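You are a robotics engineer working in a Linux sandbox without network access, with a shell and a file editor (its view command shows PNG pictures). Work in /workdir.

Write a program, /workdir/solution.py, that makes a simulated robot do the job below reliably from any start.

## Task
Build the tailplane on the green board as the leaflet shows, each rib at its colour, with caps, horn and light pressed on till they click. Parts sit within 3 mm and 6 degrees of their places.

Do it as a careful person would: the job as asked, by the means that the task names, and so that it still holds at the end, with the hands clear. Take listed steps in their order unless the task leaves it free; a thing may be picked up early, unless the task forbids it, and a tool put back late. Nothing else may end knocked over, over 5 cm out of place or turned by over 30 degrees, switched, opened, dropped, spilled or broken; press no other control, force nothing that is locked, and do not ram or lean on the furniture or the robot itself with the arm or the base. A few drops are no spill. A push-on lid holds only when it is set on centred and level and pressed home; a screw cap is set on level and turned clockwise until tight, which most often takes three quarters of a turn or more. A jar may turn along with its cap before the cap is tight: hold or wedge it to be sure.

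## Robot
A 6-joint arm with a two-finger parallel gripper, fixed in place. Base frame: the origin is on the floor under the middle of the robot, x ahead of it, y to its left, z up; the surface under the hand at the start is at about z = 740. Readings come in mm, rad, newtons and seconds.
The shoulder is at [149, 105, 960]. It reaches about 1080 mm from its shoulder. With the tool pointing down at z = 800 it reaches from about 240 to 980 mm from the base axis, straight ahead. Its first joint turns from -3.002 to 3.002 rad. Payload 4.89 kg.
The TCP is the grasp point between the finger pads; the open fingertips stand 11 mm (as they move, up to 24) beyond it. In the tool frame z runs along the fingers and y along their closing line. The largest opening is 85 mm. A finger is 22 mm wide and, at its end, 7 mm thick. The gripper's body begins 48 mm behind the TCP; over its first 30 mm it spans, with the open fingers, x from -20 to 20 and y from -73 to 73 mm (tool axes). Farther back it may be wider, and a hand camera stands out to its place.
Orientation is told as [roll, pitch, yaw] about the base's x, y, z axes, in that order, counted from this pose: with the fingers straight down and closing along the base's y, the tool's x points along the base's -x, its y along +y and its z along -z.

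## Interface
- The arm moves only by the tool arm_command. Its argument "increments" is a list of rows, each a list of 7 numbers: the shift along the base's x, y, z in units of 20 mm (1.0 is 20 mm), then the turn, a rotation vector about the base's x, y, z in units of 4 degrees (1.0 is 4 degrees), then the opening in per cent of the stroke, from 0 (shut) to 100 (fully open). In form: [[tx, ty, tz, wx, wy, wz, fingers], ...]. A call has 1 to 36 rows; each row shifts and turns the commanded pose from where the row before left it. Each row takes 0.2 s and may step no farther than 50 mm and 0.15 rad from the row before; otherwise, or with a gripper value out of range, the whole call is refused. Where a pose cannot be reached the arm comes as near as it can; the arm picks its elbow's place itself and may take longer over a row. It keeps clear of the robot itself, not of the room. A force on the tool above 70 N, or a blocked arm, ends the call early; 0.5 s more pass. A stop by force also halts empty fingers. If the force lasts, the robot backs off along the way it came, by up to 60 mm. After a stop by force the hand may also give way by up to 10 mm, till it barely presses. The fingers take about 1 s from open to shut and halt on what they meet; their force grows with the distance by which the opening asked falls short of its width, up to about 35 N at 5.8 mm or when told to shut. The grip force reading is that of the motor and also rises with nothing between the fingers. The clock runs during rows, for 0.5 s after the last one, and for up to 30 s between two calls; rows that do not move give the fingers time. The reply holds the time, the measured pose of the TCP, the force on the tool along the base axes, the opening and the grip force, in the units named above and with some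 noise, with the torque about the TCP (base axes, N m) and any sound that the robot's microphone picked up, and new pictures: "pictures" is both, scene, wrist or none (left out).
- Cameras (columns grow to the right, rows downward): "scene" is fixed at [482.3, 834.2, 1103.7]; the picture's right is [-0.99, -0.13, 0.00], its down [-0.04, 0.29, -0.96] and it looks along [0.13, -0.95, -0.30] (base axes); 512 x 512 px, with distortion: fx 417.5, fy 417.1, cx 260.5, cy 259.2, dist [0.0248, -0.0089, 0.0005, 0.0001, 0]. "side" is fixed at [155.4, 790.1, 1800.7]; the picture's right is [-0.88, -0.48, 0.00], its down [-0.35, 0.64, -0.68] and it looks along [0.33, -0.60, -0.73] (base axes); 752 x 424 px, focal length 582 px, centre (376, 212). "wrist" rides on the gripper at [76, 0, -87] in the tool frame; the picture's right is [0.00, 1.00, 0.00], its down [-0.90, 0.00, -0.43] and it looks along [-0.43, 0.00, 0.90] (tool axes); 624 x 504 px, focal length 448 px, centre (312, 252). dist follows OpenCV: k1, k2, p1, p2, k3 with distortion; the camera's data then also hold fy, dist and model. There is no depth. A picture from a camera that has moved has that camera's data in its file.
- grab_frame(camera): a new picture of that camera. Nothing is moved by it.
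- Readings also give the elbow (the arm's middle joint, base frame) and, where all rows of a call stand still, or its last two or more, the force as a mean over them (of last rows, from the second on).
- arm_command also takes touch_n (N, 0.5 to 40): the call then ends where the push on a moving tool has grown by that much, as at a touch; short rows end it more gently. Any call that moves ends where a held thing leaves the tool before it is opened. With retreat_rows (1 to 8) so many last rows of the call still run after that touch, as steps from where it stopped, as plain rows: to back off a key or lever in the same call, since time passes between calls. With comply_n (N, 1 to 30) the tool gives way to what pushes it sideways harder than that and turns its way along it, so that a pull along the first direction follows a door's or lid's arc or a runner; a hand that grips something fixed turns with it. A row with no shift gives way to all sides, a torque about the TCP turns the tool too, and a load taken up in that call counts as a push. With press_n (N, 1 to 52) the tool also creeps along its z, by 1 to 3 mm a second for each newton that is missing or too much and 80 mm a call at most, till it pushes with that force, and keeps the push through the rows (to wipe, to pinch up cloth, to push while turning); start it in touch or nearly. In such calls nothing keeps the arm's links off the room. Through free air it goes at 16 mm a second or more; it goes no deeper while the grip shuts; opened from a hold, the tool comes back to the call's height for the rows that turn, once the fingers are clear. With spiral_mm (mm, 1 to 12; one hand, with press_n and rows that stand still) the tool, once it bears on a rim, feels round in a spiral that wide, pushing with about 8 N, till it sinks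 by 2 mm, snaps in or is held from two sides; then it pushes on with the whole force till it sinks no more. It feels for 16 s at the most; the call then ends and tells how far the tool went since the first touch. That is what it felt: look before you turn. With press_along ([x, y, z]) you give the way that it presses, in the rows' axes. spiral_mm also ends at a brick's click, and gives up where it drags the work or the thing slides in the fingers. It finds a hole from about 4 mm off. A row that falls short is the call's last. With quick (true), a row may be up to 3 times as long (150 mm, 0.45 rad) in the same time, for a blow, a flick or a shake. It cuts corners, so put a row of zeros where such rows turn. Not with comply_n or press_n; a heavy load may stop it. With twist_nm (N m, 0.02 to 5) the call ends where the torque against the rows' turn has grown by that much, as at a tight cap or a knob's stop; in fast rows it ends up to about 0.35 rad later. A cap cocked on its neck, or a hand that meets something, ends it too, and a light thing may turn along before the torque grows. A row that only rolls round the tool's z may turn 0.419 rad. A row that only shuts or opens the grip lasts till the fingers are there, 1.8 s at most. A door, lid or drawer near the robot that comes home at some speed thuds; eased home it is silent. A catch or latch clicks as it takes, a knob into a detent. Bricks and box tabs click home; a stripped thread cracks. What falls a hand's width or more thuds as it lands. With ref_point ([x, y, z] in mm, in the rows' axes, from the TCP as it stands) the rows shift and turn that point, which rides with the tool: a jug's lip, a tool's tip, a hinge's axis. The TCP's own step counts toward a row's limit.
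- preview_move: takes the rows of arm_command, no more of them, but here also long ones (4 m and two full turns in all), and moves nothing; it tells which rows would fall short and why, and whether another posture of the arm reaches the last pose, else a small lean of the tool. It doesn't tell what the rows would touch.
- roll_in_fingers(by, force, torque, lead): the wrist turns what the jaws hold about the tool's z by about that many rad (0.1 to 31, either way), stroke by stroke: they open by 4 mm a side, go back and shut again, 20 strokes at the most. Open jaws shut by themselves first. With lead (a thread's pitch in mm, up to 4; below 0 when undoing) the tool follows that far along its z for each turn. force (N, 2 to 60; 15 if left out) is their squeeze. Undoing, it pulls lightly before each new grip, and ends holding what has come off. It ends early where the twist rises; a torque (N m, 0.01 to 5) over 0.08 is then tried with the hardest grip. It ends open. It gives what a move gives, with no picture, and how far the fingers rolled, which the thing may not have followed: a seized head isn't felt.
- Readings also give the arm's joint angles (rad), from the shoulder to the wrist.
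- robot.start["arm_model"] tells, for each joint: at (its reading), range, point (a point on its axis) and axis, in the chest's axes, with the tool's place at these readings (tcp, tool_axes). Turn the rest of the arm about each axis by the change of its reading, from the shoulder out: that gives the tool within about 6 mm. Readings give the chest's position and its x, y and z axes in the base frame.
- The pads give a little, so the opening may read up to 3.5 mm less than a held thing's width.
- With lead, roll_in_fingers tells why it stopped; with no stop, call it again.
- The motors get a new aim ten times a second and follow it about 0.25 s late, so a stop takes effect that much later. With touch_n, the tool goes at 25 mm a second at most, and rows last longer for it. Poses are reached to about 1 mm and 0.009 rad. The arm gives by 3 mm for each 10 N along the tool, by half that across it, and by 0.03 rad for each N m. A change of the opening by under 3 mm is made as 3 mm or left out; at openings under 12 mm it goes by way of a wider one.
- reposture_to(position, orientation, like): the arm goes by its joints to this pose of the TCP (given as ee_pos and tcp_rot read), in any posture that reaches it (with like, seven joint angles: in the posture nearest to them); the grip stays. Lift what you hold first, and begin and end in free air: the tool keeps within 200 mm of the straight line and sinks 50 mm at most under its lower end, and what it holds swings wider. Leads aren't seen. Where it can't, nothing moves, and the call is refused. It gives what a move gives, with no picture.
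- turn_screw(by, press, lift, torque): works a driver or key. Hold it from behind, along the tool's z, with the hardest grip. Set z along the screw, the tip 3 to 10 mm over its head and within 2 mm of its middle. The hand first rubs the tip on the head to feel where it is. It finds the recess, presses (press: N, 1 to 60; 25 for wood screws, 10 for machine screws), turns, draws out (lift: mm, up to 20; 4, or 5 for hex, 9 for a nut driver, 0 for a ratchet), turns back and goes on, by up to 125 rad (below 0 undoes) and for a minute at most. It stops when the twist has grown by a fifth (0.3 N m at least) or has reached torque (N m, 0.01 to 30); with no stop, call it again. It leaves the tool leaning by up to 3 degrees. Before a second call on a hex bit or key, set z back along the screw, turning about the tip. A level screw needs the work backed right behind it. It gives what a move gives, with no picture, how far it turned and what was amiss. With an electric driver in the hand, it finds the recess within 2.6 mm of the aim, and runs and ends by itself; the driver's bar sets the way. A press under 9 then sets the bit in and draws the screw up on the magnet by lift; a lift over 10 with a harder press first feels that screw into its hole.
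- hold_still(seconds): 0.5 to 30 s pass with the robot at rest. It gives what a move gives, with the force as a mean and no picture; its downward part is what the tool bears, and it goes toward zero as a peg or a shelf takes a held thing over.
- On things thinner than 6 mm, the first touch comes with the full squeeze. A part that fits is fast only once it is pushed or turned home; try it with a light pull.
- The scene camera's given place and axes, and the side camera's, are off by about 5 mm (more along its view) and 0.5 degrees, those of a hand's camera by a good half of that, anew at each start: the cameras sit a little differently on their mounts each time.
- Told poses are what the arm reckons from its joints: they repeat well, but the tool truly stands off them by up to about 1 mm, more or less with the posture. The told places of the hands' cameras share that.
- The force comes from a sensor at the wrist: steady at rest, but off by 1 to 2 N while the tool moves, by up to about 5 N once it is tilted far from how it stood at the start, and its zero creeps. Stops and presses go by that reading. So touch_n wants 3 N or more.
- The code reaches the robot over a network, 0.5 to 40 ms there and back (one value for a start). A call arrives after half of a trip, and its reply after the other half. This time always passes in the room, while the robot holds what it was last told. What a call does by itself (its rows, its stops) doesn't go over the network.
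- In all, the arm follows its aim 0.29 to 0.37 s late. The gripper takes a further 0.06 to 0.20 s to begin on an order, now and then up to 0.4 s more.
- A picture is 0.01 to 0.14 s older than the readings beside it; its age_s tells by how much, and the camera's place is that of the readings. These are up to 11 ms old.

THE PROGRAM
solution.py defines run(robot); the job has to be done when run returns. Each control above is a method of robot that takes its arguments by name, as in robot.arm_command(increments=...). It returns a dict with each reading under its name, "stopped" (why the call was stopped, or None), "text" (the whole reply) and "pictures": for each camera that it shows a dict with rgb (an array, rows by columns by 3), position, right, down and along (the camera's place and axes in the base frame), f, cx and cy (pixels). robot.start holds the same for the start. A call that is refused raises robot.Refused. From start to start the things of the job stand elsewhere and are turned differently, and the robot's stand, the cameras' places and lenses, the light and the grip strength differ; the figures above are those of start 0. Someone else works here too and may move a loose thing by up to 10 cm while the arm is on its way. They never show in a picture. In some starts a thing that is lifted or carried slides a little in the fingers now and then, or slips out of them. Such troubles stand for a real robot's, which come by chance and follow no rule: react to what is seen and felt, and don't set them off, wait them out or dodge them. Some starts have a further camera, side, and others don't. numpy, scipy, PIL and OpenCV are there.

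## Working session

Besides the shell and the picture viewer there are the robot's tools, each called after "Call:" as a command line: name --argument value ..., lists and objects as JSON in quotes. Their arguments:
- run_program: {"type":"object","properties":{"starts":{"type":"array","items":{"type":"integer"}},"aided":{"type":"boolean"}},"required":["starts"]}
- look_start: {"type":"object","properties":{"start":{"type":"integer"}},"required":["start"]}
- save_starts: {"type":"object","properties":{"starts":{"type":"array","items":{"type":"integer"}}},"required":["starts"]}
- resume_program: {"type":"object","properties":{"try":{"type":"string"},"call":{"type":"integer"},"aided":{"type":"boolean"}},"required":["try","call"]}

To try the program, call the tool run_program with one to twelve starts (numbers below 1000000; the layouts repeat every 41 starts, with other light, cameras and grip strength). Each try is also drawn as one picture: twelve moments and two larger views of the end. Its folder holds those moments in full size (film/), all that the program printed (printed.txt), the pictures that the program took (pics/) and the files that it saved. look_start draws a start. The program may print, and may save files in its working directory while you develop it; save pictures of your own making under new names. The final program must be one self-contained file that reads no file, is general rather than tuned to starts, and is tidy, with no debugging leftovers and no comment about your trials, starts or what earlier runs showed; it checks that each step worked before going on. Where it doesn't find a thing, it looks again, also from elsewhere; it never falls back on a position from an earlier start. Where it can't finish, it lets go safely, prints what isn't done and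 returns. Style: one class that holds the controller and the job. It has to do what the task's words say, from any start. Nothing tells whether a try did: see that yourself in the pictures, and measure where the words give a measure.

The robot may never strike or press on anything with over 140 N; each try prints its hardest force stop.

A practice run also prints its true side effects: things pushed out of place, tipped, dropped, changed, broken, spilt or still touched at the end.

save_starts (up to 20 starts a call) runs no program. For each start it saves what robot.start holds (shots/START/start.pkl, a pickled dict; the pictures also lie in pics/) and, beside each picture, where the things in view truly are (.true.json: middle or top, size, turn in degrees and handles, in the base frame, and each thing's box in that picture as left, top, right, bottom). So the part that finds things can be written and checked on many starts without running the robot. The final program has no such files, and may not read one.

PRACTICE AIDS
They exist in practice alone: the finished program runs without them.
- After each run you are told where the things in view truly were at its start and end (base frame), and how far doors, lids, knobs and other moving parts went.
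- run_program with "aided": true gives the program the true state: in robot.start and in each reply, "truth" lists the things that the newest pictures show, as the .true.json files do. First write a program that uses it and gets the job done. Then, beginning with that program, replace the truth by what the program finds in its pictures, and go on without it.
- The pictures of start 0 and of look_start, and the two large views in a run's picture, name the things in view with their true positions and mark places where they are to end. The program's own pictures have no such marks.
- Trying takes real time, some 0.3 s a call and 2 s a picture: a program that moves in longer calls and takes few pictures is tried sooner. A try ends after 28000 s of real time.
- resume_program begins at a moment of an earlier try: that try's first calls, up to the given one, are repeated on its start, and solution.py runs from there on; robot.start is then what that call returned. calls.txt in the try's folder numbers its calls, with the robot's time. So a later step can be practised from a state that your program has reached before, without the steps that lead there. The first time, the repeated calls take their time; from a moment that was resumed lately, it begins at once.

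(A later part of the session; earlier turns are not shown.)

```bash
cd /workdir && cat src/a_head.py src/b_shapes.py
```

```text
"""Builds the tailplane on the green board, in the order of the leaflet.

Every part is a small solid model.  The models are matched to the pictures of the wrist camera
to find the parts, to measure how they sit in the fingers and to check that they are in place.
Lengths are in mm and poses are 4 x 4 matrices in the robot's base frame.  The jig frame has its
origin on the board between the dots: x runs from root to tip, y towards the nose, z up.
"""
import contextlib
import functools
import itertools
import re
from dataclasses import dataclass

import cv2
import numpy as np
from scipy.ndimage import gaussian_filter
from scipy.optimize import least_squares
from scipy.sparse.csgraph import dijkstra
from scipy.spatial import ConvexHull, KDTree
from scipy.spatial.transform import Rotation

X, Y, Z = np.eye(3)


# ---------------------------------------------------------------- poses

def turn(axis, degrees):
    return Rotation.from_rotvec(np.radians(degrees) * np.asarray(axis, float)).as_matrix()


def pose(xyz=(0, 0, 0), yaw=0.0, rot=None):
    out = np.eye(4)
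    out[:3, :3] = turn(Z, yaw) if rot is None else rot
    out[:3, 3] = xyz
    return out


def inv(t):
    return pose(-t[:3, :3].T @ t[:3, 3], rot=t[:3, :3].T)


def apply(t, points):
    return np.asarray(points, float) @ t[:3, :3].T + t[:3, 3]


def shifted(t, by):
    return pose(t[:3, 3] + by, rot=t[:3, :3])


def twist(x):
    """The pose for a shift x[:3] and a rotation vector x[3:] in degrees."""
    return pose(x[:3], rot=turn(x[3:6], 1.0))


def untwist(t):
    return np.r_[t[:3, 3], np.degrees(Rotation.from_matrix(t[:3, :3]).as_rotvec())]


def difference(start, goal):
    """The shift and the turn, both along the outer axes, that lead from one pose to another."""
    return untwist(pose(goal[:3, 3] - start[:3, 3], rot=goal[:3, :3] @ start[:3, :3].T))


def moved(start, change):
    return pose(start[:3, 3] + change[:3], rot=turn(change[3:], 1.0) @ start[:3, :3])


def nearest_on(path, t):
    """The pose on a path that is most like t."""
    scale = np.array([1, 1, 1, 3, 3, 3]) ** 2
    poses = []
    for start, goal in zip(path, path[1:]):
        change = difference(start, goal)
        share = (difference(start, t) * scale) @ change / (change * scale @ change + 1e-9)
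        poses.append(moved(start, change * np.clip(share, 0, 1)))
    return min(poses, key=lambda p: difference(p, t) ** 2 @ scale)


def unit(v):
    return v / (np.linalg.norm(v, axis=-1, keepdims=True) + 1e-12)


def heading(v):
    return np.degrees(np.arctan2(v[1], v[0]))


def wrap(degrees):
    return (degrees + 180.0) % 360.0 - 180.0


def lean(t):
    """The angle between a tool's z and straight down."""
    return np.degrees(np.arccos(np.clip(-t[2, 2], -1, 1)))


# ---------------------------------------------------------------- solid models

# Typical sRGB colour of each material, where the bench top is a neutral grey.
PAINT = {
    "bench": (150, 150, 150), "board": (92, 120, 101), "wood": (200, 165, 115),
    "brown": (145, 85, 62), "orange": (190, 125, 78), "red": (200, 60, 58),
    "yellow": (215, 178, 50), "green": (55, 145, 70), "blue": (50, 90, 180),
    "black": (42, 42, 44), "white": (235, 235, 232), "steel": (130, 130, 130),
    "hole": (60, 55, 45), "ink": (90, 90, 92),
}
MATERIALS = list(PAINT)


class Shape:
    """Flat faces, with points along their edges for matching and on them for clearances."""

    def __init__(self, spacing=2.5):
        self.spacing = spacing
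        self.faces = []
        self._edges = []

    def loft(self, rings, material, smooth=False):
        """A solid through rings of equally many corners."""
        rings = np.asarray(rings, float)
        count, n = rings.shape[:2]
        corners = rings.reshape(-1, 3)
        loops = [list(range(n))[::-1], list(range((count - 1) * n, count * n))]
        loops += [[k * n + i, k * n + (i + 1) % n, (k + 1) * n + (i + 1) % n, (k + 1) * n + i]
                  for k in range(count - 1) for i in range(n)]
        areas = [np.cross(corners[f], np.roll(corners[f], -1, 0)).sum(0) for f in loops]
        outward = np.sign(sum(a @ corners[f[0]] for a, f in zip(areas, loops)))
        sides = {}
        for loop, area in zip(loops, areas):
            normal = unit(area * outward)
            self.faces.append((corners[loop], normal, MATERIALS.index(material)))
            for pair in zip(loop, loop[1:] + loop[:1]):
                sides.setdefault(tuple(sorted(pair)), []).append(normal)
        for (a, b), (n1, n2) in sides.items():
            self._edges.append((corners[a], corners[b], n1, n2, not smooth and n1 @ n2 < 0.9))
        return self

    def prism(self, outline, axis, low, high, material):
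        """An outline in the two other axes, drawn out along an axis."""
        outline = np.asarray(outline, float)
        return self.loft([np.insert(outline, axis, at, axis=1) for at in (low, high)], material)

    def box(self, xs, ys, zs, material):
        outline = [(xs[0], ys[0]), (xs[1], ys[0]), (xs[1], ys[1]), (xs[0], ys[1])]
        return self.prism(outline, 2, *zs, material)

    def lathe(self, profile, material, centre=(0, 0), axis=2):
        """A round solid; the profile lists (radius, height)."""
        rings = [np.insert(circle(centre, radius), axis, at, axis=1) for radius, at in profile]
        return self.loft(rings, material, smooth=True)

    def mark(self, outline, axis, at, side, material):
        """A patch of colour on a face that looks along an axis."""
        corners = np.insert(np.asarray(outline, float), axis, at + 0.05 * side, axis=1)
        normal = np.eye(3)[axis] * side
        self.faces.append((corners, normal, MATERIALS.index(material)))
        self._edges += [(a, b, normal, normal, True)
                        for a, b in zip(corners, np.roll(corners, -1, 0))]
        return self

    def done(self):
        rows = []
        for a, b, n1, n2, sharp in self._edges:
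            length = np.linalg.norm(b - a)
            count = max(1, int(length / (0.8 * self.spacing)))
            rows += [np.r_[a + (b - a) * (i + 0.5) / count, unit(b - a), n1, n2, length / count, sharp]
                     for i in range(count)]
        rows = np.array(rows)
        self.points, self.tangents, self.side1, self.side2 = np.split(rows[:, :12], 4, axis=1)
        self.lengths, self.sharp = rows[:, 12], rows[:, 13] > 0
        self.corners = np.vstack([f[0] for f in self.faces])
        self.starts = np.cumsum([0] + [len(f[0]) for f in self.faces])
        self.normals = np.array([f[1] for f in self.faces])
        self.low, self.high = self.corners.min(0), self.corners.max(0)
        self.middle, self.length = (self.low + self.high) / 2, np.linalg.norm(self.high - self.low)
        skin = np.vstack([self.corners, self.points] + [self._cover(*f[:2]) for f in self.faces])
        cells = np.round(skin / (0.7 * self.spacing)).astype(int)
        self.skin = skin[np.unique(cells, axis=0, return_index=True)[1]]
        return self

    def distance(self, one, other):
        """How far the corners lie apart in two poses, at most."""
        return np.linalg.norm(apply(one, self.corners) - apply(other, self.corners), axis=1).max()

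    def _cover(self, corners, normal):
        along = unit(corners[1] - corners[0])
        axes = np.array([along, np.cross(normal, along)])
        flat = (corners - corners[0]) @ axes.T / self.spacing
        low = flat.min(0)
        grid = np.zeros(np.ceil(flat.max(0) - low).astype(int)[::-1] + 1, np.uint8)
        cv2.fillPoly(grid, [np.round((flat - low) * 16).astype(np.int32)], 1, shift=4)
        inner = cv2.erode(grid, np.ones((3, 3)), borderValue=0)
        return corners[0] + (np.argwhere(inner)[:, ::-1] + low) * self.spacing @ axes


def circle(centre, radius, sides=24):
    angles = (np.arange(sides) + 0.5) * 2 * np.pi / sides
    return np.asarray(centre) + radius * np.c_[np.cos(angles), np.sin(angles)]


def oblong(xs, ys):
    return [(xs[0], ys[0]), (xs[1], ys[0]), (xs[1], ys[1]), (xs[0], ys[1])]


def notch(centre, width, mouth, floor):
    """The corners of a chamfered notch, from left to right."""
    half, chamfer = width / 2, mouth + 3 * np.sign(floor - mouth)
    left = [(centre - half - 2, mouth), (centre - half, chamfer), (centre - half, floor)]
    return left + [(2 * centre - x, z) for x, z in left[::-1]]


BENCH_X, BENCH_Y, BENCH_Z = (-470.0, 700.0), (-262.0, 440.0), -12.0
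SPAR_Y = 35.0
RIB_X = [-127.5 + 51 * i for i in range(6)]
RIB_COLOURS = ["red", "yellow", "green", "blue", "black", "white"]
RIB_NOSE = [97.3 - 5.2 * i for i in range(6)]
BLOCK_X, HINGE_X, HINGE_Y = 151.0, 102.0, -85.0
LAMP_PIN = (7.8, -27.0)
SOCKET = (-51.0, -2.0)
UNDERSIDE = [(-56, 0)] + notch(-SPAR_Y, 9.8, 0, 11) + notch(SPAR_Y, 9.8, 0, 11)


def spar_shape(material, hinged):
    cuts = [(x, 6.8, 17) for x in RIB_X] + [(s * BLOCK_X, 20.8, 17) for s in (-1, 1)]
    cuts += [(s * HINGE_X, 18.8, 18) for s in (-1, 1) if hinged]
    top = [p for x, width, floor in sorted(cuts) for p in notch(x, width, 28, floor)]
    outline = [(-170, 0), (-170, 28)] + top + [(170, 28), (170, 0)]
    return Shape().prism(outline, 1, -4.5, 4.5, material).done()


def rib_shape(nose, colour):
    colour = colour.replace("black", "ink")
    top = [(-56, 28)] + notch(-SPAR_Y, 10.8, 34, 24) + notch(SPAR_Y, 10.8, 34, 24)
    top += [(nose + dx, z) for dx, z in ((-9, 24), (-6.5, 20), (-6.5, 8), (6.5, 8), (6.5, 14),
                                         (8.5, 17), (11.5, 17), (11.5, 6), (5.5, 0))]
    shape = Shape().prism(UNDERSIDE + top[::-1], 1, -3, 3, "wood")
    shape.mark(oblong((-11, 11), (-3, 3)), 2, 34, 1, colour)
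    for side in (-1, 1):
        shape.mark(oblong((-11, 11), (6, 34)), 1, 3 * side, side, colour)
    return shape.done()


def block_shape(nose):
    top = [(nose - 6, 0), (nose, 8), (nose, 17), (nose - 9, 26), (50, 34), (-42, 34), (-56, 28)]
    return Shape().prism(UNDERSIDE + top, 1, -10, 10, "wood")


def tip_shape():
    fairing = [(-56, -21), (-50, -30), (-32, -38), (-8, -41), (22, -40), (52, -35), (68, -28),
               (75.5, -21)]
    shape = block_shape(80.6).prism(fairing, 2, 0, 30, "red")
    shape.box((-54.5, 65.5), (-21, -10), (24, 30), "red")
    return shape.lathe([(3.5, 30), (3.5, 38), (2.2, 40)], "steel", LAMP_PIN).done()


def bracket_shape():
    outline = [(-65, 0)] + notch(0, 9.8, 0, 8)
    outline += [(11, 0), (11, 18), (-18, 18), (-21, 15), (-21, 6), (-65, 6)]
    shape = Shape().prism(outline, 1, -9, 9, "white")
    return shape.lathe([(3.5, 6), (3.5, 25), (2, 28)], "white", (HINGE_Y + SPAR_Y, 0)).done()


def elevator_shape():
    outline = [(-150, 23), (150, 23), (150, 8.5), (147, -5.5), (135, -16.5), (110, -22), (-150, -30)]
    shape = Shape().prism(outline, 2, 0, 12, "yellow")
    holes = [circle((s * HINGE_X, 0), 4.3) for s in (-1, 1)]
    holes.append(np.array(oblong((-5.4, 5.4), (-7.9, 7.9))) + SOCKET)
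    for hole in holes:
        shape.mark(hole, 2, 12, 1, "hole").mark(hole, 2, 0, -1, "hole")
    return shape.done()


def dome_shape(radius, height, crown, material):
    arc = np.radians([0, 22, 45, 67, 84])
    profile = [(radius * np.cos(a), height - crown + crown * np.sin(a)) for a in arc]
    return Shape(1.5).lathe([(radius, 0)] + profile, material).done()


def horn_shape():
    shape = Shape(1.5).box((-7.3, 7.3), (-4.8, 4.8), (-9.4, 0), "red")
    shape.box((-11.9, 11.9), (-8.8, 8.8), (0, 3.7), "red")
    return shape.prism([(-11.3, 3.7), (11.3, 3.7), (5, 30.5), (-5, 30.5)], 1, -3, 3, "red").done()


def board_shape():
    shape = Shape().box((-205, 205), (-115, 119), (BENCH_Z, 0), "wood")
    shape.mark(oblong((-205, 205), (-115, 119)), 2, 0, 1, "board")
    for x, colour in zip(RIB_X, RIB_COLOURS):
        shape.mark(circle((x, 0), 7.4), 2, 0.05, 1, colour)
    for sx in (-1, 1):
        shape.box((sx * HINGE_X - 15, sx * HINGE_X + 15), (-102, -66), (0, 10), "wood")
        for y in (-SPAR_Y, SPAR_Y):
            stop = [(sx * x, z) for x, z in ((170.4, 0), (182, 0), (182, 6), (172.4, 6), (170.4, 3))]
            shape.prism(stop, 1, y - 12, y + 12, "wood")
            for sy in (-1, 1):
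                cleat = [(y + sy * d, z) for d, z in ((4.9, 0), (12, 0), (12, 14), (6.9, 14), (4.9, 11))]
                shape.prism(cleat, 0, sx * 51 - 11, sx * 51 + 11, "wood")
    return shape.done()


RACK_X, RACK_Y, RACK_Z = [-243.0 - 37 * i for i in range(6)], -155.0, BENCH_Z + 4
STAND_Y = (-210.0, -166.0)
CRADLE = (331.0, -15.0)
HOLDER = (352.0, -210.0, 3.0)


def holders_shape():
    """The rib rack, the spar stands, the rod's cradles and the horn's holder."""
    shape = Shape()

    def comb(ends, slots, width, height):
        cuts = [p for c in sorted(slots) for p in ((c - width / 2, height), (c - width / 2, 4),
                                                   (c + width / 2, 4), (c + width / 2, height))]
        outline = [(ends[0], 0), (ends[0], height)] + cuts + [(ends[1], height), (ends[1], 0)]
        return np.array(outline) + (0, BENCH_Z)

    for y in (-19, 19, 53):
        shape.prism(comb((-444, -227), RACK_X, 7, 13), 1, RACK_Y + y - 5, RACK_Y + y + 5, "wood")
    for x in (-90, 90):
        shape.prism(comb((-226, -150), STAND_Y, 10, 13), 0, x - 10, x + 10, "wood")
    for y in (-91, 91):
        shape.prism(comb((CRADLE[0] - 13, CRADLE[0] + 13), CRADLE[:1], 13, 9), 1,
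                    CRADLE[1] + y - 8, CRADLE[1] + y + 8, "wood")
    x, y, z = HOLDER
    shape.box((x - 22, x + 22), (y - 15, y + 15), (BENCH_Z, z), "wood")
    return shape.mark(oblong((x - 5.7, x + 5.7), (y - 8.2, y + 8.2)), 2, z, 1, "hole").done()


def leaflet_shape():
    """A card that leans back on a folded foot; the origin is the middle of its lower edge."""
    shape = Shape(6).prism([(0, 0), (137, 263), (138, 262.5), (1, 0)], 0, -210, 210, "white")
    return shape.prism([(20, 0), (110, 190), (190, 0)], 0, -80, 80, "white").done()


def room_shape():
    """Room to keep out of: the tool chest and what stands on the next bench."""
    shape = Shape(12).box((510, 950), (-1000, -355), (0, 228), "red")
    shape.box((570, 950), (-1000, -540), (228, 300), "red")
    shape.box((-552, -502), (-215, -15), (BENCH_Z, 60), "wood")
    shape.box((-538, -516), (-105, -30), (60, 165), "wood")
    shape.box((-548, -502), (70, 130), (BENCH_Z, 105), "white")
    shape.box((-545, -507), (8, 48), (BENCH_Z, 45), "red")
    shape.box((-800, -570), (-230, 80), (BENCH_Z, 50), "wood")
    return shape.prism([(195, BENCH_Z), (335, 260), (400, BENCH_Z)], 0, -900, -485, "white").done()
```

```bash
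cd /workdir && cat src/c_vision.py
```

```text
# ---------------------------------------------------------------- pictures

def tones(rgb):
    """Log brightness and two colour differences that shading leaves nearly unchanged."""
    r, g, b = np.moveaxis(np.asarray(rgb, np.float32), -1, 0)
    level = (r + g + b) / 3 + 12
    return np.stack([np.log(level), (r - g) / level, ((r + g) / 2 - b) / level], -1)


TONES = tones(list(PAINT.values()))
BENCH, BOARD, BLACK, STEEL, HOLE = (MATERIALS.index(m) for m in
                                    ("bench", "board", "black", "steel", "hole"))
NOBODY, HAND, SELF = -1, -2, -3
# Hue, its tolerance, and the least and greatest saturation of the coloured materials.
HUES = {"wood": (61, 5, 0.24, 0.8), "orange": (52, 3, 0.45, 1.0), "brown": (44, 4.5, 0.36, 1.0),
        "yellow": (74, 5, 0.55, 2), "red": (26, 8, 0.5, 2), "green": (160, 15, 0.33, 2),
        "blue": (253, 15, 0.25, 2)}


class Canvas:
    """A depth picture of solid models; each pixel has a material, an owner and a share of light from above."""

    def __init__(self, view, base=None):
        self.view = view
        if base is None:
            self.nearness = np.zeros(view.size, np.float32)
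            self.material = np.full(view.size, BENCH, np.int8)
            self.owner = np.full(view.size, NOBODY, np.int8)
            self.light = np.full(view.size, 100, np.int8)
        else:
            self.nearness, self.material, self.owner, self.light = (
                layer.copy() for layer in (base.nearness, base.material, base.owner, base.light))

    def draw(self, shape, place, owner):
        """Draws a shape whose pose in the camera's frame is place."""
        view, (height, width) = self.view, self.view.size
        corners = apply(place, shape.corners)
        normals = shape.normals @ place[:3, :3].T
        offsets = np.einsum("ij,ij->i", normals, corners[shape.starts[:-1]])
        pixels = view.pixels(corners)
        for i in np.flatnonzero(offsets < -1e-3):
            span = slice(shape.starts[i], shape.starts[i + 1])
            outline = pixels[span]
            if corners[span, 2].min() < 15:
                outline = view.pixels(self._clip(corners[span], 15))
                if len(outline) < 3:
                    continue
            x0, y0 = np.maximum(np.floor(outline.min(0)), 0).astype(int)
            x1, y1 = np.minimum(np.ceil(outline.max(0)) + 1, (width, height)).astype(int)
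            if x1 <= x0 or y1 <= y0:
                continue
            inside = np.zeros((y1 - y0, x1 - x0), np.uint8)
            cv2.fillPoly(inside, [np.round((outline - (x0, y0)) * 16).astype(np.int32)], 1, shift=4)
            a, b, c = normals[i] / offsets[i]
            nearness = np.minimum(a * view.xs[x0:x1] + b * view.ys[y0:y1, None] + c,
                                  1 / max(corners[span, 2].min(), 15))
            window = np.s_[y0:y1, x0:x1]
            front = (inside > 0) & (nearness > self.nearness[window])
            self.nearness[window][front] = nearness[front]
            self.material[window][front] = shape.faces[i][2]
            self.owner[window][front] = owner
            self.light[window][front] = 100 * max(normals[i] @ view.camera[2, :3], 0)
        return self

    @staticmethod
    def _clip(corners, depth):
        kept = []
        for a, b in zip(corners, np.roll(corners, -1, 0)):
            if a[2] >= depth:
                kept.append(a)
            if (a[2] >= depth) != (b[2] >= depth):
                kept.append(a + (b - a) * (depth - a[2]) / (b[2] - a[2]))
        return np.array(kept).reshape(-1, 3)


class View:
    """One picture with its camera's pose; hand marks the pixels that the fingers hide."""

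    def __init__(self, picture):
        self.rgb = picture["rgb"]
        self.size = self.rgb.shape[:2]
        self.focal = np.array([picture["f"], picture.get("fy", picture["f"])])
        self.centre = np.array([picture["cx"], picture["cy"]]) - 0.5
        self.xs = ((np.arange(self.size[1]) - self.centre[0]) / self.focal[0]).astype(np.float32)
        self.ys = ((np.arange(self.size[0]) - self.centre[1]) / self.focal[1]).astype(np.float32)
        if picture.get("dist") is not None:
            matrix = np.array([[self.focal[0], 0, self.centre[0]],
                               [0, self.focal[1], self.centre[1]], [0, 0, 1]])
            self.rgb = cv2.undistort(np.ascontiguousarray(self.rgb), matrix,
                                     np.asarray(picture["dist"], float))
        axes = np.array([picture[k] for k in ("right", "down", "along")], float).T
        self.told = pose(picture["position"], rot=Rotation.from_matrix(axes).as_matrix())
        self.camera = self.told
        self.hand = np.zeros(self.size, bool)
        self.balance(np.ones(3))

    def balance(self, gains):
        self.tones = tones(self.rgb * np.asarray(gains, np.float32))
        self._slopes, self._likeness = {}, {}

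    def pixels(self, points):
        """The pixels of points that are given in the camera's frame."""
        return points[..., :2] / np.maximum(points[..., 2:], 1.0) * self.focal + self.centre

    def project(self, points):
        return self.pixels(apply(inv(self.camera), points))

    def flatten(self, image, xs, ys, height):
        """An image of this view laid on a level plane, and how well each cell is seen."""
        cells = np.dstack([*np.meshgrid(xs, ys), np.full((len(ys), len(xs)), height)])
        points = apply(inv(self.camera), cells)
        pixels = self.pixels(points)
        distance = np.linalg.norm(points, axis=-1)
        steepness = (self.camera[2, 3] - height) / distance
        seen = (sample(np.float32(~self.hand), pixels) > 0.99) & (points[..., 2] > 20)
        return sample(image, pixels), np.float32(seen * steepness ** 6 * (400 / distance) ** 2)

    def ground(self, height):
        """Where the ray of each pixel meets a level plane."""
        rays = np.dstack([*np.meshgrid(self.xs, self.ys), np.ones(self.size)]) @ self.camera[:3, :3].T
        steps = (height - self.camera[2, 3]) / np.minimum(rays[..., 2:], -1e-3)
        return self.camera[:3, 3] + rays * steps

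    def likeness(self, material):
        """How much each pixel looks like a material, from 0 to 1."""
        if material not in self._likeness:
            level, redness, warmth = np.moveaxis(cv2.blur(self.tones, (2, 2)), -1, 0)
            saturation = np.hypot(redness, warmth)
            if material in HUES:
                hue, tolerance, least, most = HUES[material]
                off = np.abs(wrap(np.degrees(np.arctan2(warmth, redness)) - hue))
                like = (ramp(off, 1.7 * tolerance, tolerance) * ramp(saturation, 0.75 * least, least)
                        * ramp(saturation, 1.25 * most, most))
            else:
                grey = (saturation < 0.12) & ~self.hand
                usual = np.median(np.r_[level[grey], np.log(130)])
                bare = np.float32(grey & (level > usual - 0.5) & (level < usual + 0.3))
                total, share = (cv2.blur(a, (81, 81)) for a in (bare * level, bare))
                lighter = level - (total + 0.05 * usual) / (share + 0.05)
                limits = {"white": (0.1, 0.3), "black": (-0.2, -0.7), "ink": (0.45, 0.2)}[material]
                like = ramp(saturation, 0.3, 0.18) * ramp(lighter, *limits)
            self._likeness[material] = np.float32(like * ~self.hand)
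        return self._likeness[material]

    def slopes(self, scale):
        """The tones' gradients along the columns and rows, as heights of steps."""
        if scale not in self._slopes:
            blurred = cv2.GaussianBlur(self.tones, (0, 0), 0.7 * scale)
            gain = 1.75 * np.hypot(0.7 * scale, 0.9) / 8
            self._slopes[scale] = [cv2.Sobel(blurred, cv2.CV_32F, *d, scale=gain)
                                   for d in ((1, 0), (0, 1))]
        return self._slopes[scale]


def sample(image, pixels, border=0):
    maps = pixels.astype(np.float32)
    return cv2.remap(image, maps[..., 0], maps[..., 1], cv2.INTER_LINEAR, borderValue=border)


def ramp(value, zero, one):
    return np.clip((value - zero) / (one - zero), 0, 1)


class Outline:
    """The edge points of a shape that a view should show, and the step expected at each."""

    def __init__(self, view, shape, place, backdrop, most=500):
        self.view = view
        self.canvas = canvas = Canvas(view, backdrop).draw(shape, place, SELF)
        points = apply(place, shape.points)
        rays = unit(points)
        facing = [np.einsum("ij,ij->i", n @ place[:3, :3].T, rays) for n in (shape.side1, shape.side2)]
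        rim = (facing[0] < 0) != (facing[1] < 0)
        crease = shape.sharp & (np.maximum(*facing) < 0)
        pixels = view.pixels(points)
        within = np.all((pixels > 5) & (pixels < np.array(view.size[::-1]) - 6), axis=1)
        ids = np.flatnonzero((rim | crease) & within & (points[:, 2] > 20))
        col, row = np.round(pixels[ids]).astype(int).T
        farthest = cv2.erode(canvas.nearness, np.ones((3, 3)))[row, col]
        ids = ids[(farthest * (points[ids, 2] - 0.6) < 1) & ~view.hand[row, col]]
        along = view.pixels(points[ids] + 0.5 * shape.tangents[ids] @ place[:3, :3].T) - pixels[ids]
        extent = 2 * np.linalg.norm(along, axis=1) * shape.lengths[ids]
        if len(ids) > most:
            keep = np.random.default_rng(0).choice(len(ids), most, replace=False)
            ids, along, extent = ids[keep], along[keep], extent[keep] * len(ids) / most
        self.points = shape.points[ids]
        self.pixels = pixels[ids]
        self.along = unit(along)
        self.across = self.along[:, ::-1] * (1, -1)
        sides = [tuple(np.round(self.pixels + s * self.across).astype(int).T[::-1]) for s in (2.0, -2.0)]
        ahead, behind = (canvas.material[side] for side in sides)
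        shading = canvas.light[sides[0]] - canvas.light[sides[1]]
        shaded = (ahead == behind) & (np.abs(shading) > 40)
        step = TONES[ahead] - TONES[behind]
        strength = np.linalg.norm(step[:, 1:], axis=1)
        self.coloured = ramp(strength, 0.1, 0.25) * (ahead != HOLE) * (behind != HOLE)
        self.colour_step = unit(step[:, 1:])
        dark = np.isin(ahead, (BLACK, HOLE)) != np.isin(behind, (BLACK, HOLE))
        self.bright_step = np.sign(step[:, 0]) * dark + np.sign(shading) * shaded
        self.distinct = (ahead != behind)
        self.weights = np.minimum(extent, 30) * np.select([self.distinct, shaded], [1.0, 0.6], 0.2)

    def response(self, offsets, scale):
        """How much the picture looks like each edge at the given offsets from it."""
        gx, gy = (sample(g, self.pixels[:, None] + offsets) for g in self.view.slopes(scale))
        slope = gx * self.across[:, None, :1] + gy * self.across[:, None, 1:]
        colour = np.maximum(np.einsum("ijk,ik->ij", slope[..., 1:], self.colour_step), 0)
        sign = self.bright_step[:, None]
        bright = np.where(sign == 0, np.abs(slope[..., 0]), np.maximum(slope[..., 0] * sign, 0))
        share = self.coloured[:, None]
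        return share * colour * 2.0 + (1 - 0.8 * share) * bright

    def measure(self, reach):
        """The offset of the likeliest edge across each point, and how strong that edge is."""
        steps = np.arange(-reach - 0.5, reach + 0.51, 0.5)
        line = steps[None, :, None] * self.across[:, None]
        profile = np.mean([self.response(line + s * self.along[:, None], 1) for s in (-1, 0, 1)], 0)
        left, mid, right = profile[:, :-2], profile[:, 1:-1], profile[:, 2:]
        peaks = (mid >= left) & (mid > right)
        merit = peaks * mid / (mid + 0.15) * np.exp(-0.5 * (steps[1:-1] / (0.6 * reach)) ** 2)
        best = np.arange(len(profile)), merit.argmax(1)
        bend = np.minimum(left[best] - 2 * mid[best] + right[best], -1e-6)
        fine = np.clip(0.5 * (left[best] - right[best]) / bend, -1, 1)
        return steps[1:-1][best[1]] + 0.5 * fine, ramp(mid[best], 0.02, 0.12) * peaks[best]


@dataclass
class Match:
    """Fitted parameters, their uncertainty, and the share of the edges that the pictures bear out."""
    x: np.ndarray
    spread: np.ndarray
    support: float
    extent: float
    outlines: list


def align(shape, scenes, place, sigma, search=None, start=None, rounds=3):
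    """Fits the parameters x of a shape's pose to the edges in some views.

    scenes lists (view, canvas of everything else); place(x, view) is the shape's pose in the
    camera's frame; sigma is how far each parameter may be expected from zero; search maps up to
    three parameters to the range that is combed through first.  The first three parameters are
    shifts; the edges that fix the worse borne out of the first two count for half of the support.
    """
    sigma = np.asarray(sigma, float)
    x = np.zeros(len(sigma)) if start is None else np.array(start, float)

    def trace(most):
        found = [Outline(view, shape, place(x, view), backdrop, most) for view, backdrop in scenes]
        return [o for o in found if len(o.points) > 3]

    def motion(outline):
        """The pixels of an outline at x and their derivatives."""
        at = [outline.view.pixels(apply(place(x + d, outline.view), outline.points))
              for d in np.vstack([np.zeros(len(x)), 0.01 * np.eye(len(x))])]
        return at[0], np.stack([(p - at[0]) / 0.01 for p in at[1:]], -1)

    keys, ranges = list(search or {}), np.array(list((search or {}).values()), float)
    while keys:
        outlines = trace(400 // len(scenes))
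        if not outlines:
            break
        slopes = [motion(o)[1][..., keys] for o in outlines]
        rates = np.percentile(np.linalg.norm(np.vstack(slopes), axis=1), 85, axis=0) + 1e-6
        scale = int(2 ** np.clip(np.ceil(np.log2((rates * ranges).max() / 9)), 0, 3))
        counts = np.clip(np.ceil(rates * ranges / scale), 1, 12).astype(int)
        trials = np.array(list(itertools.product(
            *[np.linspace(-r, r, 2 * n + 1) for r, n in zip(ranges, counts if len(keys) < 4 else [2] * 6)])), np.float32)
        cells = np.mgrid[-16:17, -16:17].reshape(2, -1).T[:, ::-1]
        score = np.zeros(len(trials))
        for outline, slope in zip(outlines, slopes):
            patch = outline.response(scale * cells[None], scale)
            patch = patch / (patch + 0.2)
            moves = np.clip(np.rint(slope.astype(np.float32) @ trials.T / scale), -16, 16).astype(int) + 16
            score += outline.weights @ np.take_along_axis(patch, moves[:, 1] * 33 + moves[:, 0], 1)
        x[keys] += trials[np.argmax(score * (1 - 0.01 * np.square(trials / ranges).sum(1)))]
        if scale == 1 and (len(keys) < 4 or counts.max() < 3):
            break
        ranges = np.minimum(ranges, 2.0 * ranges / counts) if len(keys) < 4 else 0.55 * ranges

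    spread, support, extent, outlines = sigma, 0.0, 0.0, []
    for reach in [3.0] * (rounds - 2) + [2.0, 1.5]:
        outlines = trace(500)
        if not outlines:
            break
        offsets, strength = map(np.concatenate, zip(*[o.measure(reach) for o in outlines]))
        slope = np.vstack([np.einsum("ij,ijk->ik", o.across, motion(o)[1]) for o in outlines])
        weights = np.concatenate([o.weights for o in outlines])
        step = np.zeros(len(x))
        for _ in range(6):
            miss = offsets - slope @ step
            trust = 0.1 * weights * strength / (1 + (miss / (0.4 * reach)) ** 2) ** 2
            normal = slope.T @ (slope * trust[:, None]) + np.diag(sigma ** -2)
            step = np.linalg.solve(normal, slope.T @ (trust * offsets) - x / sigma ** 2)
        x = x + step
        spread, extent = np.sqrt(np.diag(np.linalg.inv(normal))), weights.sum()
        borne = strength * ramp(np.abs(miss), 1.4, 0.7)
        bearing = weights[:, None] * unit(slope[:, :3])[:, :2] ** 2
        support = (weights @ borne / extent + ((borne @ bearing + 3) / (bearing.sum(0) + 10)).min()) / 2
    return Match(x, spread, support, extent, outlines)
```

```bash
cd /workdir && cat src/d_arm.py src/e_parts.py
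```

```text
# ---------------------------------------------------------------- arm and hand

DOWN = np.diag([-1.0, 1.0, -1.0])
FULL_OPENING = 85.0
LONGEST_REACH, SHORTEST_REACH, LAST_JOINT_LIMIT = 806.0, 190.0, 171.0
LINK_RADIUS = 60.0


class Posture:
    """Where the links lie for one tool pose or a stack of them; shoulder is on the arm's axis."""

    def __init__(self, tool, shoulder):
        self.shoulder, self.along = shoulder, tool[..., :3, 2]
        self.wrist = tool[..., :3, 3] - 242.2 * self.along - shoulder
        x, y = self.wrist[..., 0], self.wrist[..., 1]
        swing = np.arctan2(y, x) - np.arcsin(np.minimum(134 / np.hypot(x, y), 1))
        self.outward = np.stack([np.cos(swing), np.sin(swing), 0 * swing], -1)
        self.side = np.cross(Z, self.outward)
        self.backward = unit(np.cross(self.side, self.along))
        self.forearm = self.wrist + 100 * self.backward - 134 * self.side
        self.roll = np.degrees(np.arctan2(
            np.sum(np.cross(self.backward, tool[..., :3, 0]) * self.along, -1),
            np.sum(self.backward * tool[..., :3, 0], -1)))
        self.stretch = np.linalg.norm(self.forearm, axis=-1)
        self.reachable = ((self.stretch < LONGEST_REACH) & (np.abs(self.roll) < LAST_JOINT_LIMIT)
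                          & (np.sum(self.forearm * self.outward, -1) > SHORTEST_REACH))

    def links(self):
        """The middle lines of the forearm and of the wrist, as a chain of points."""
        towards = self.forearm / self.stretch
        along = (self.stretch ** 2 + 425 ** 2 - 392 ** 2) / (2 * self.stretch)
        elbow = along * towards + np.sqrt(max(425 ** 2 - along ** 2, 0)) * np.cross(towards, self.side)
        return self.shoulder + np.array([elbow, self.forearm, self.forearm + 134 * self.side,
                                         self.wrist, self.wrist + 80 * self.along])


def sweep(start, goal, shoulder):
    """Poses from start to goal round the arm's axis, with the last joint turning the direct way."""
    def state(tool):
        offset = tool[:3, 3] - shoulder
        along = turn(Z, -heading(offset)) @ tool[:3, 2]
        return np.r_[heading(offset), np.hypot(*offset[:2]), offset[2], along, Posture(tool, shoulder).roll]

    first = state(start)
    change = state(goal) - first
    change[0] = wrap(change[0])
    count = max(np.linalg.norm(goal[:3, 3] - start[:3, 3]) / 34, abs(change[6]) / 6 + abs(change[0]) / 6,
                np.linalg.norm(change[3:6]) / 0.1)
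    path = []
    for share in np.linspace(0, 1, int(count) + 2)[1:-1]:
        now = first + share * change
        swing = turn(Z, now[0])
        tool = pose(shoulder + swing @ (now[1], 0, now[2]))
        tool[:3, 2] = along = swing @ unit(now[3:6])
        tool[:3, 0] = turn(along, now[6]) @ Posture(tool, shoulder).backward
        tool[:3, 1] = np.cross(along, tool[:3, 0])
        path.append(tool)
    return path + [goal]


def fingertip(opening):
    """How far the fingertips stand beyond the TCP."""
    return np.sqrt(57.15 ** 2 - (opening / 2 - 5.5) ** 2) - 32.9


def hand_boxes(opening):
    """Low and high corners of boxes round the half of the hand on the tool's +y side."""
    face, tip = opening / 2, fingertip(opening)
    return np.array([
        [(-11, face, tip - 37.5), (11, face + 7.1, tip)],
        [(-8, face + 7, tip - 37.5), (8, face + 13.8, tip - 5)],
        [(-19.5, face, tip - 58), (19.5, face + 28, tip - 36)],
        [(-22, 0, -100), (22, min(face + 44, 76), tip - 55)],
        [(-42, 0, -165), (42, 42, -86)],
        [(32, 0, -132), (88, 32, -81)],
        [(80, 0, -132), (100, 32, -95)],
        [(-58, 0, -119), (-32, 24, -71)]])


def hand_corners(opening):
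    corners = np.array([c for box in hand_boxes(opening) for c in itertools.product(*box.T)])
    return np.vstack([corners, corners * (1, -1, 1)])


@functools.lru_cache(maxsize=None)
def hand_points(opening):
    """Points on those faces of the hand that can meet something from above."""
    points = []
    for (low, high), spacing in zip(hand_boxes(opening), (4, 4, 6, 8, 9, 9, 9, 9)):
        grid = np.array(list(itertools.product(
            *[np.linspace(a, b, int(np.ceil((b - a) / spacing)) + 1) for a, b in zip(low, high)])))
        points.append(grid[(grid[:, 0] == low[0]) | (grid[:, 0] == high[0]) | (grid[:, 2] == high[2])])
    return np.vstack(points + [p * (1, -1, 1) for p in points]).astype(np.float32)


@functools.lru_cache(maxsize=None)
def finger_shape(opening):
    """The fingers as far as the wrist camera sees them."""
    shape = Shape()
    for low, high in hand_boxes(opening)[:4]:
        for side in (-1, 1):
            inner = side * max(low[1], opening / 2)
            shape.box((low[0], high[0]), (inner, side * high[1]), (low[2], high[2]), "black")
    return shape.done()


def hand_gap(tool, opening, points, most=10.0):
    """The least distance from the hand to the bench and to some points, up to most."""
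    lowest = apply(tool, hand_corners(opening))[:, 2].min()
    points = points[points[:, 2] > lowest - most]
    local = apply(inv(tool), points[np.abs(points - tool[:3, 3]).max(1) < 190])
    local[:, 1] = np.abs(local[:, 1])
    gap = min(most, lowest - BENCH_Z + 1.5)
    for low, high in hand_boxes(opening):
        beyond = np.maximum(low - local, local - high)
        beyond = beyond[beyond.max(1) < gap]
        if len(beyond):
            gap = min(gap, np.linalg.norm(np.maximum(beyond, 0), axis=1).min())
    return gap


def arm_gap(posture, points):
    """The least distance from the arm's links to the bench and to some points."""
    chain = posture.links()
    points = points[points[:, 2] > chain[:, 2].min() - LINK_RADIUS - 10]
    gap = chain[:, 2].min() - BENCH_Z
    for a, b in zip(chain, chain[1:]):
        share = np.clip((points - a) @ (b - a) / ((b - a) @ (b - a)), 0, 1)
        gap = np.linalg.norm(points - a - share[:, None] * (b - a), axis=1).min(initial=gap)
    return gap - LINK_RADIUS


# ---------------------------------------------------------------- the parts

@dataclass(eq=False)
class Thing:
    name: str
    shape: Shape
    pose: np.ndarray = None


@dataclass(frozen=True)
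class Grip:
    """Two opposite faces of a part, across one of its axes.

    face gives their ranges along the two other axes, the lower axis first.  Along the first of
    these, best is where the pads should lie, and landmarks are where something shows how far a
    long part has slid.
    """
    axis: int
    span: tuple
    face: tuple
    best: float = 0.0
    cost: float = 0.0
    landmarks: tuple = ()

    @property
    def width(self):
        return self.span[1] - self.span[0]

    @functools.lru_cache(maxsize=None)
    def holds(self, shape):
        """Tool poses in the part's frame with enough of the pads on the faces, and their costs."""
        closing, plane = np.eye(3)[self.axis], np.delete(np.eye(3), self.axis, 0)
        low, high = np.array(self.face, float).T
        centre = np.array([np.clip(self.best, low[0], high[0]), high[1]])
        spots = [centre[i] + step * np.arange(np.ceil((low[i] - 14 - centre[i]) / step), (high[i] + 14 - centre[i]) / step)
                 for i, step in enumerate((np.clip((high[0] - low[0]) / 10, 2, 5), 1.5))]
        tips = np.array(list(itertools.product(*spots)))
        pad = np.mgrid[-10:11:2, -23:0:2].reshape(2, -1).T
        ample = min(330, 0.9 * np.minimum(high - low, 22).prod())
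        beyond = np.abs(shape.skin @ closing - np.mean(self.span)) - self.width / 2
        juts = np.unique(np.round(shape.skin[(beyond > 0.8) & (beyond < 8)] @ plane.T), axis=0)
        poses, costs = [], []
        for angle in np.radians(np.arange(0, 360, 10)):
            across, along = np.array([[np.cos(angle), np.sin(angle)], [np.sin(angle), -np.cos(angle)]])
            points = tips[:, None] + pad @ np.array([across, along])
            cover = ramp(np.minimum(points - low, high - points), -1, 1).prod(-1)
            share = np.minimum(4 * cover.sum(1) / ample, 1)
            s, t = np.moveaxis((juts - tips[:, None]) @ np.c_[across, along], -1, 0)
            keep = (share > 0.33) & ~np.any((np.abs(s) < 12.2) & (t < 1.2), axis=1)
            contact = np.einsum("ij,ijk->ik", cover[keep], points[keep]) / cover[keep].sum(1)[:, None]
            cost = (self.cost + 14 * (1 - share[keep]) ** 2 + 0.04 * np.abs(contact[:, 0] - self.best)
                    + np.abs((contact - tips[keep]) @ np.c_[across, along]) @ (0.3, 0.02))
            for side in (closing, -closing):
                rot = np.c_[np.cross(side, along @ plane), side, along @ plane]
                tool = np.tile(pose(rot=rot), (len(cost), 1, 1))
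                tool[:, :3, 3] = (tips[keep] - fingertip(self.width) * along) @ plane + closing * np.mean(self.span)
                marks = np.c_[self.landmarks, [high[1]] * len(self.landmarks)] @ plane
                ahead = (marks - tool[:, None, :3, 3]) @ rot[:, 0]
                unseen = len(marks) > 0 and ~np.any((ahead > 28) & (ahead < 75), axis=1)
                poses.append(tool)
                costs.append(cost + 12 * unseen)
        return np.vstack(poses), np.concatenate(costs)


@dataclass(eq=False)
class Part(Thing):
    """A part with its seat, and with what it takes to get it there.

    entry is how high above its seat it first meets anything, and drop from how high it may be let
    slide home; homes are its poses in holders; turns leave it unchanged; crown is where it is
    pressed; carrier is the part that it is pressed on to.
    """
    step: int = 0
    seat: np.ndarray = None
    grips: tuple = ()
    entry: float = 0.0
    drop: float = 0.0
    homes: tuple = ()
    turns: tuple = (0,)
    crown: tuple = None
    carrier: "Part" = None
    placed: bool = False
    last_at: np.ndarray = None

    @property
    def target(self):
        """The seat, where its carrier has really come to lie."""
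        if self.carrier is None or not self.carrier.placed:
            return self.seat
        return self.carrier.pose @ inv(self.carrier.seat) @ self.seat

    def lose(self, last_pose):
        self.pose, self.placed, self.last_at = None, False, apply(last_pose, self.shape.middle)

    def rests(self):
        """The different poses in which it can stand or lie on the bench, upright first."""
        rests = []
        for axis, degrees in ((X, 0), (X, 90), (X, -90), (X, 180), (Y, 90), (Y, -90)):
            rest = resting(self.shape, turn(axis, degrees))
            heights = np.percentile(apply(rest, self.shape.skin)[:, 2] - BENCH_Z, [20, 40, 60, 80, 100])
            alike = any(np.abs(heights - h).max() < 0.6 and (len(self.turns) > 1 or rest[2, :3] @ r[2, :3] > 0.9)
                        for r, h in rests)
            if not alike and tipping_angle(self.shape, rest) > 4:
                rests.append((rest, heights))
        return [rest for rest, _ in rests]


def resting(shape, rot):
    """The pose in which a shape comes to rest on the bench when it is laid down turned by rot."""
    centre = shape.skin.mean(0)
    planes = ConvexHull(shape.corners).equations
    planes = planes[planes[:, :3] @ rot.T[:, 2] < -0.9]
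    normal = planes[np.argmax(planes @ np.r_[centre, 1]), :3]
    rot = Rotation.align_vectors([-Z], [rot @ normal])[0].as_matrix() @ rot
    return pose(Z * (BENCH_Z - (shape.corners @ rot[2]).min()), rot=rot)


def tipping_angle(shape, rest):
    """How far a resting shape can be tilted before it falls over."""
    corners, centre = apply(rest, shape.corners), apply(rest, shape.skin.mean(0))
    foot = ConvexHull(corners[corners[:, 2] < BENCH_Z + 0.3, :2], qhull_options="QJ")
    return np.degrees(np.arctan2(-(foot.equations @ np.r_[centre[:2], 1]).max(), centre[2] - BENCH_Z))


def make_parts():
    """The parts in the order of the leaflet's steps."""
    both_ways, any_way = (0, 180), tuple(range(0, 360, 30))
    stands = [pose((0, y, RACK_Z)) for y in STAND_Y]
    rack = [pose((x, RACK_Y, RACK_Z), 90) for x in RACK_X]
    spar_grips = [Grip(1, (-4.5, 4.5), ((-80, 80), (0, 28))), Grip(2, (0, 28), ((-70, 70), (-4.5, 4.5)), cost=4),
                  Grip(0, (161.4, 170), ((-4.5, 4.5), (17, 26)), cost=8)]
    parts = [Part(name, spar_shape(material, y < 0), step=2, seat=pose((0, y, 0)), entry=14, homes=stands,
                  grips=spar_grips, turns=both_ways, crown=(0, 0, 28))
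             for name, material, y in (("main spar", "wood", SPAR_Y), ("hinge spar", "brown", -SPAR_Y))]

    def crosspiece(name, shape, step, x, grips, **more):
        return Part(name, shape, step=step, seat=pose((x, 0, 6), 90), entry=22, grips=grips,
                    crown=(0, 0, 34), **more)

    rib_grips = [Grip(1, (-3, 3), ((-28, 28), (0, 34)), 8), Grip(2, (0, 34), ((-27, 27), (-3, 3)), 8, cost=4),
                 Grip(0, (-29.6, 29.6), ((-3, 3), (24, 31)), cost=4),
                 Grip(0, (-56, -40.4), ((-3, 3), (24, 28)), cost=8)]
    over_block = Grip(2, (0, 34), ((-27, 27), (-10, 10)), 16, cost=4)
    parts += [crosspiece(f"{colour} rib", rib_shape(nose, colour), 3, x, rib_grips, homes=rack)
              for x, nose, colour in zip(RIB_X, RIB_NOSE, RIB_COLOURS)]
    root = crosspiece("root block", block_shape(111).done(), 4, -BLOCK_X,
                      [Grip(1, (-10, 10), ((-42, 70), (0, 34)), 20), over_block], drop=8)
    tip = crosspiece("tip block", tip_shape(), 4, BLOCK_X,
                     [Grip(1, (-40.7, 10), ((-16, 24), (0, 30)), 4), over_block], drop=8)
    bracket_grips = [Grip(1, (-9, 9), ((-21, 11), (0, 18)), -14), Grip(0, (-21, 11), ((-9, 9), (6, 17)), cost=1),
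                     Grip(2, (0, 18), ((-18, -7), (-9, 9)), -12, cost=4)]
    brackets = [Part(f"{end} bracket", bracket_shape(), step=5, seat=pose((x, -SPAR_Y, 10), 90), entry=18,
                     grips=bracket_grips, drop=5, crown=(-9, 0, 18))
                for end, x in (("root", -HINGE_X), ("tip", HINGE_X))]
    elevator = Part("elevator", elevator_shape(), step=6, seat=pose((0, HINGE_Y, 16)), entry=22,
                    grips=[Grip(1, (-25.4, 23), ((-35, 60), (0, 12)), landmarks=(SOCKET[0], HINGE_X))], crown=(0, 0, 12))
    parts += [root, tip, *brackets, elevator]
    parts += [Part(bracket.name.replace("bracket", "cap"), dome_shape(7.9, 15.5, 6, "black"), step=7,
                   seat=pose((bracket.seat[0, 3], HINGE_Y, 28)), entry=10, turns=any_way, carrier=bracket,
                   grips=[Grip(1, (-7.9, 7.9), ((-2, 2), (0, 10)))], crown=(0, 0, 15.5)) for bracket in brackets]
    stringer = Shape().box((-140, 140), (-5, 5), (0, 10), "wood").done()
    parts += [Part(f"{side} stringer", stringer, step=8, seat=pose((0, y, 30)), entry=10, turns=both_ways,
                   grips=[Grip(1, (-5, 5), ((-120, 120), (0, 10)), landmarks=(-140, 140))], crown=(0, 0, 10))
              for side, y in (("front", SPAR_Y), ("rear", -SPAR_Y))]
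    rod = Shape().lathe([(6, -139), (6, 139)], "orange", (0, 6), axis=0).done()
    slope = heading((RIB_X[-1] - RIB_X[0], RIB_NOSE[-1] - RIB_NOSE[0]))
    parts.append(Part("leading edge rod", rod, step=9, seat=pose((0, np.mean(RIB_NOSE), 14), slope), entry=16,
                      turns=both_ways, homes=[pose((*CRADLE, RACK_Z), 90)], crown=(0, 0, 12),
                      grips=[Grip(1, (-6, 6), ((-120, 120), (3, 9)), landmarks=(-139, 139))]))
    parts.append(Part("light", dome_shape(8.8, 19, 6, "green"), step=10, seat=tip.seat @ pose((*LAMP_PIN, 30)),
                      entry=10, turns=any_way, carrier=tip, crown=(0, 0, 19),
                      grips=[Grip(1, (-8.8, 8.8), ((-2, 2), (0, 13)))]))
    horn_grips = [Grip(1, (-3, 3), ((-8, 8), (4, 30))),
                  Grip(0, (-11.9, 11.9), ((-8.8, 8.8), (0, 3.7)), cost=3),
                  Grip(0, (-7.3, 7.3), ((-4.8, 4.8), (-9.4, 0)), cost=4),
                  Grip(0, (-6.8, 6.8), ((-3, 3), (20, 25)), cost=9)]
    parts.append(Part("horn", horn_shape(), step=10, seat=elevator.seat @ pose((*SOCKET, 12), 90), entry=9.5,
                      turns=both_ways, homes=[pose(HOLDER, 90)], carrier=elevator, crown=(0, 0, 30.5),
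                      grips=horn_grips, drop=5))
    return parts
```

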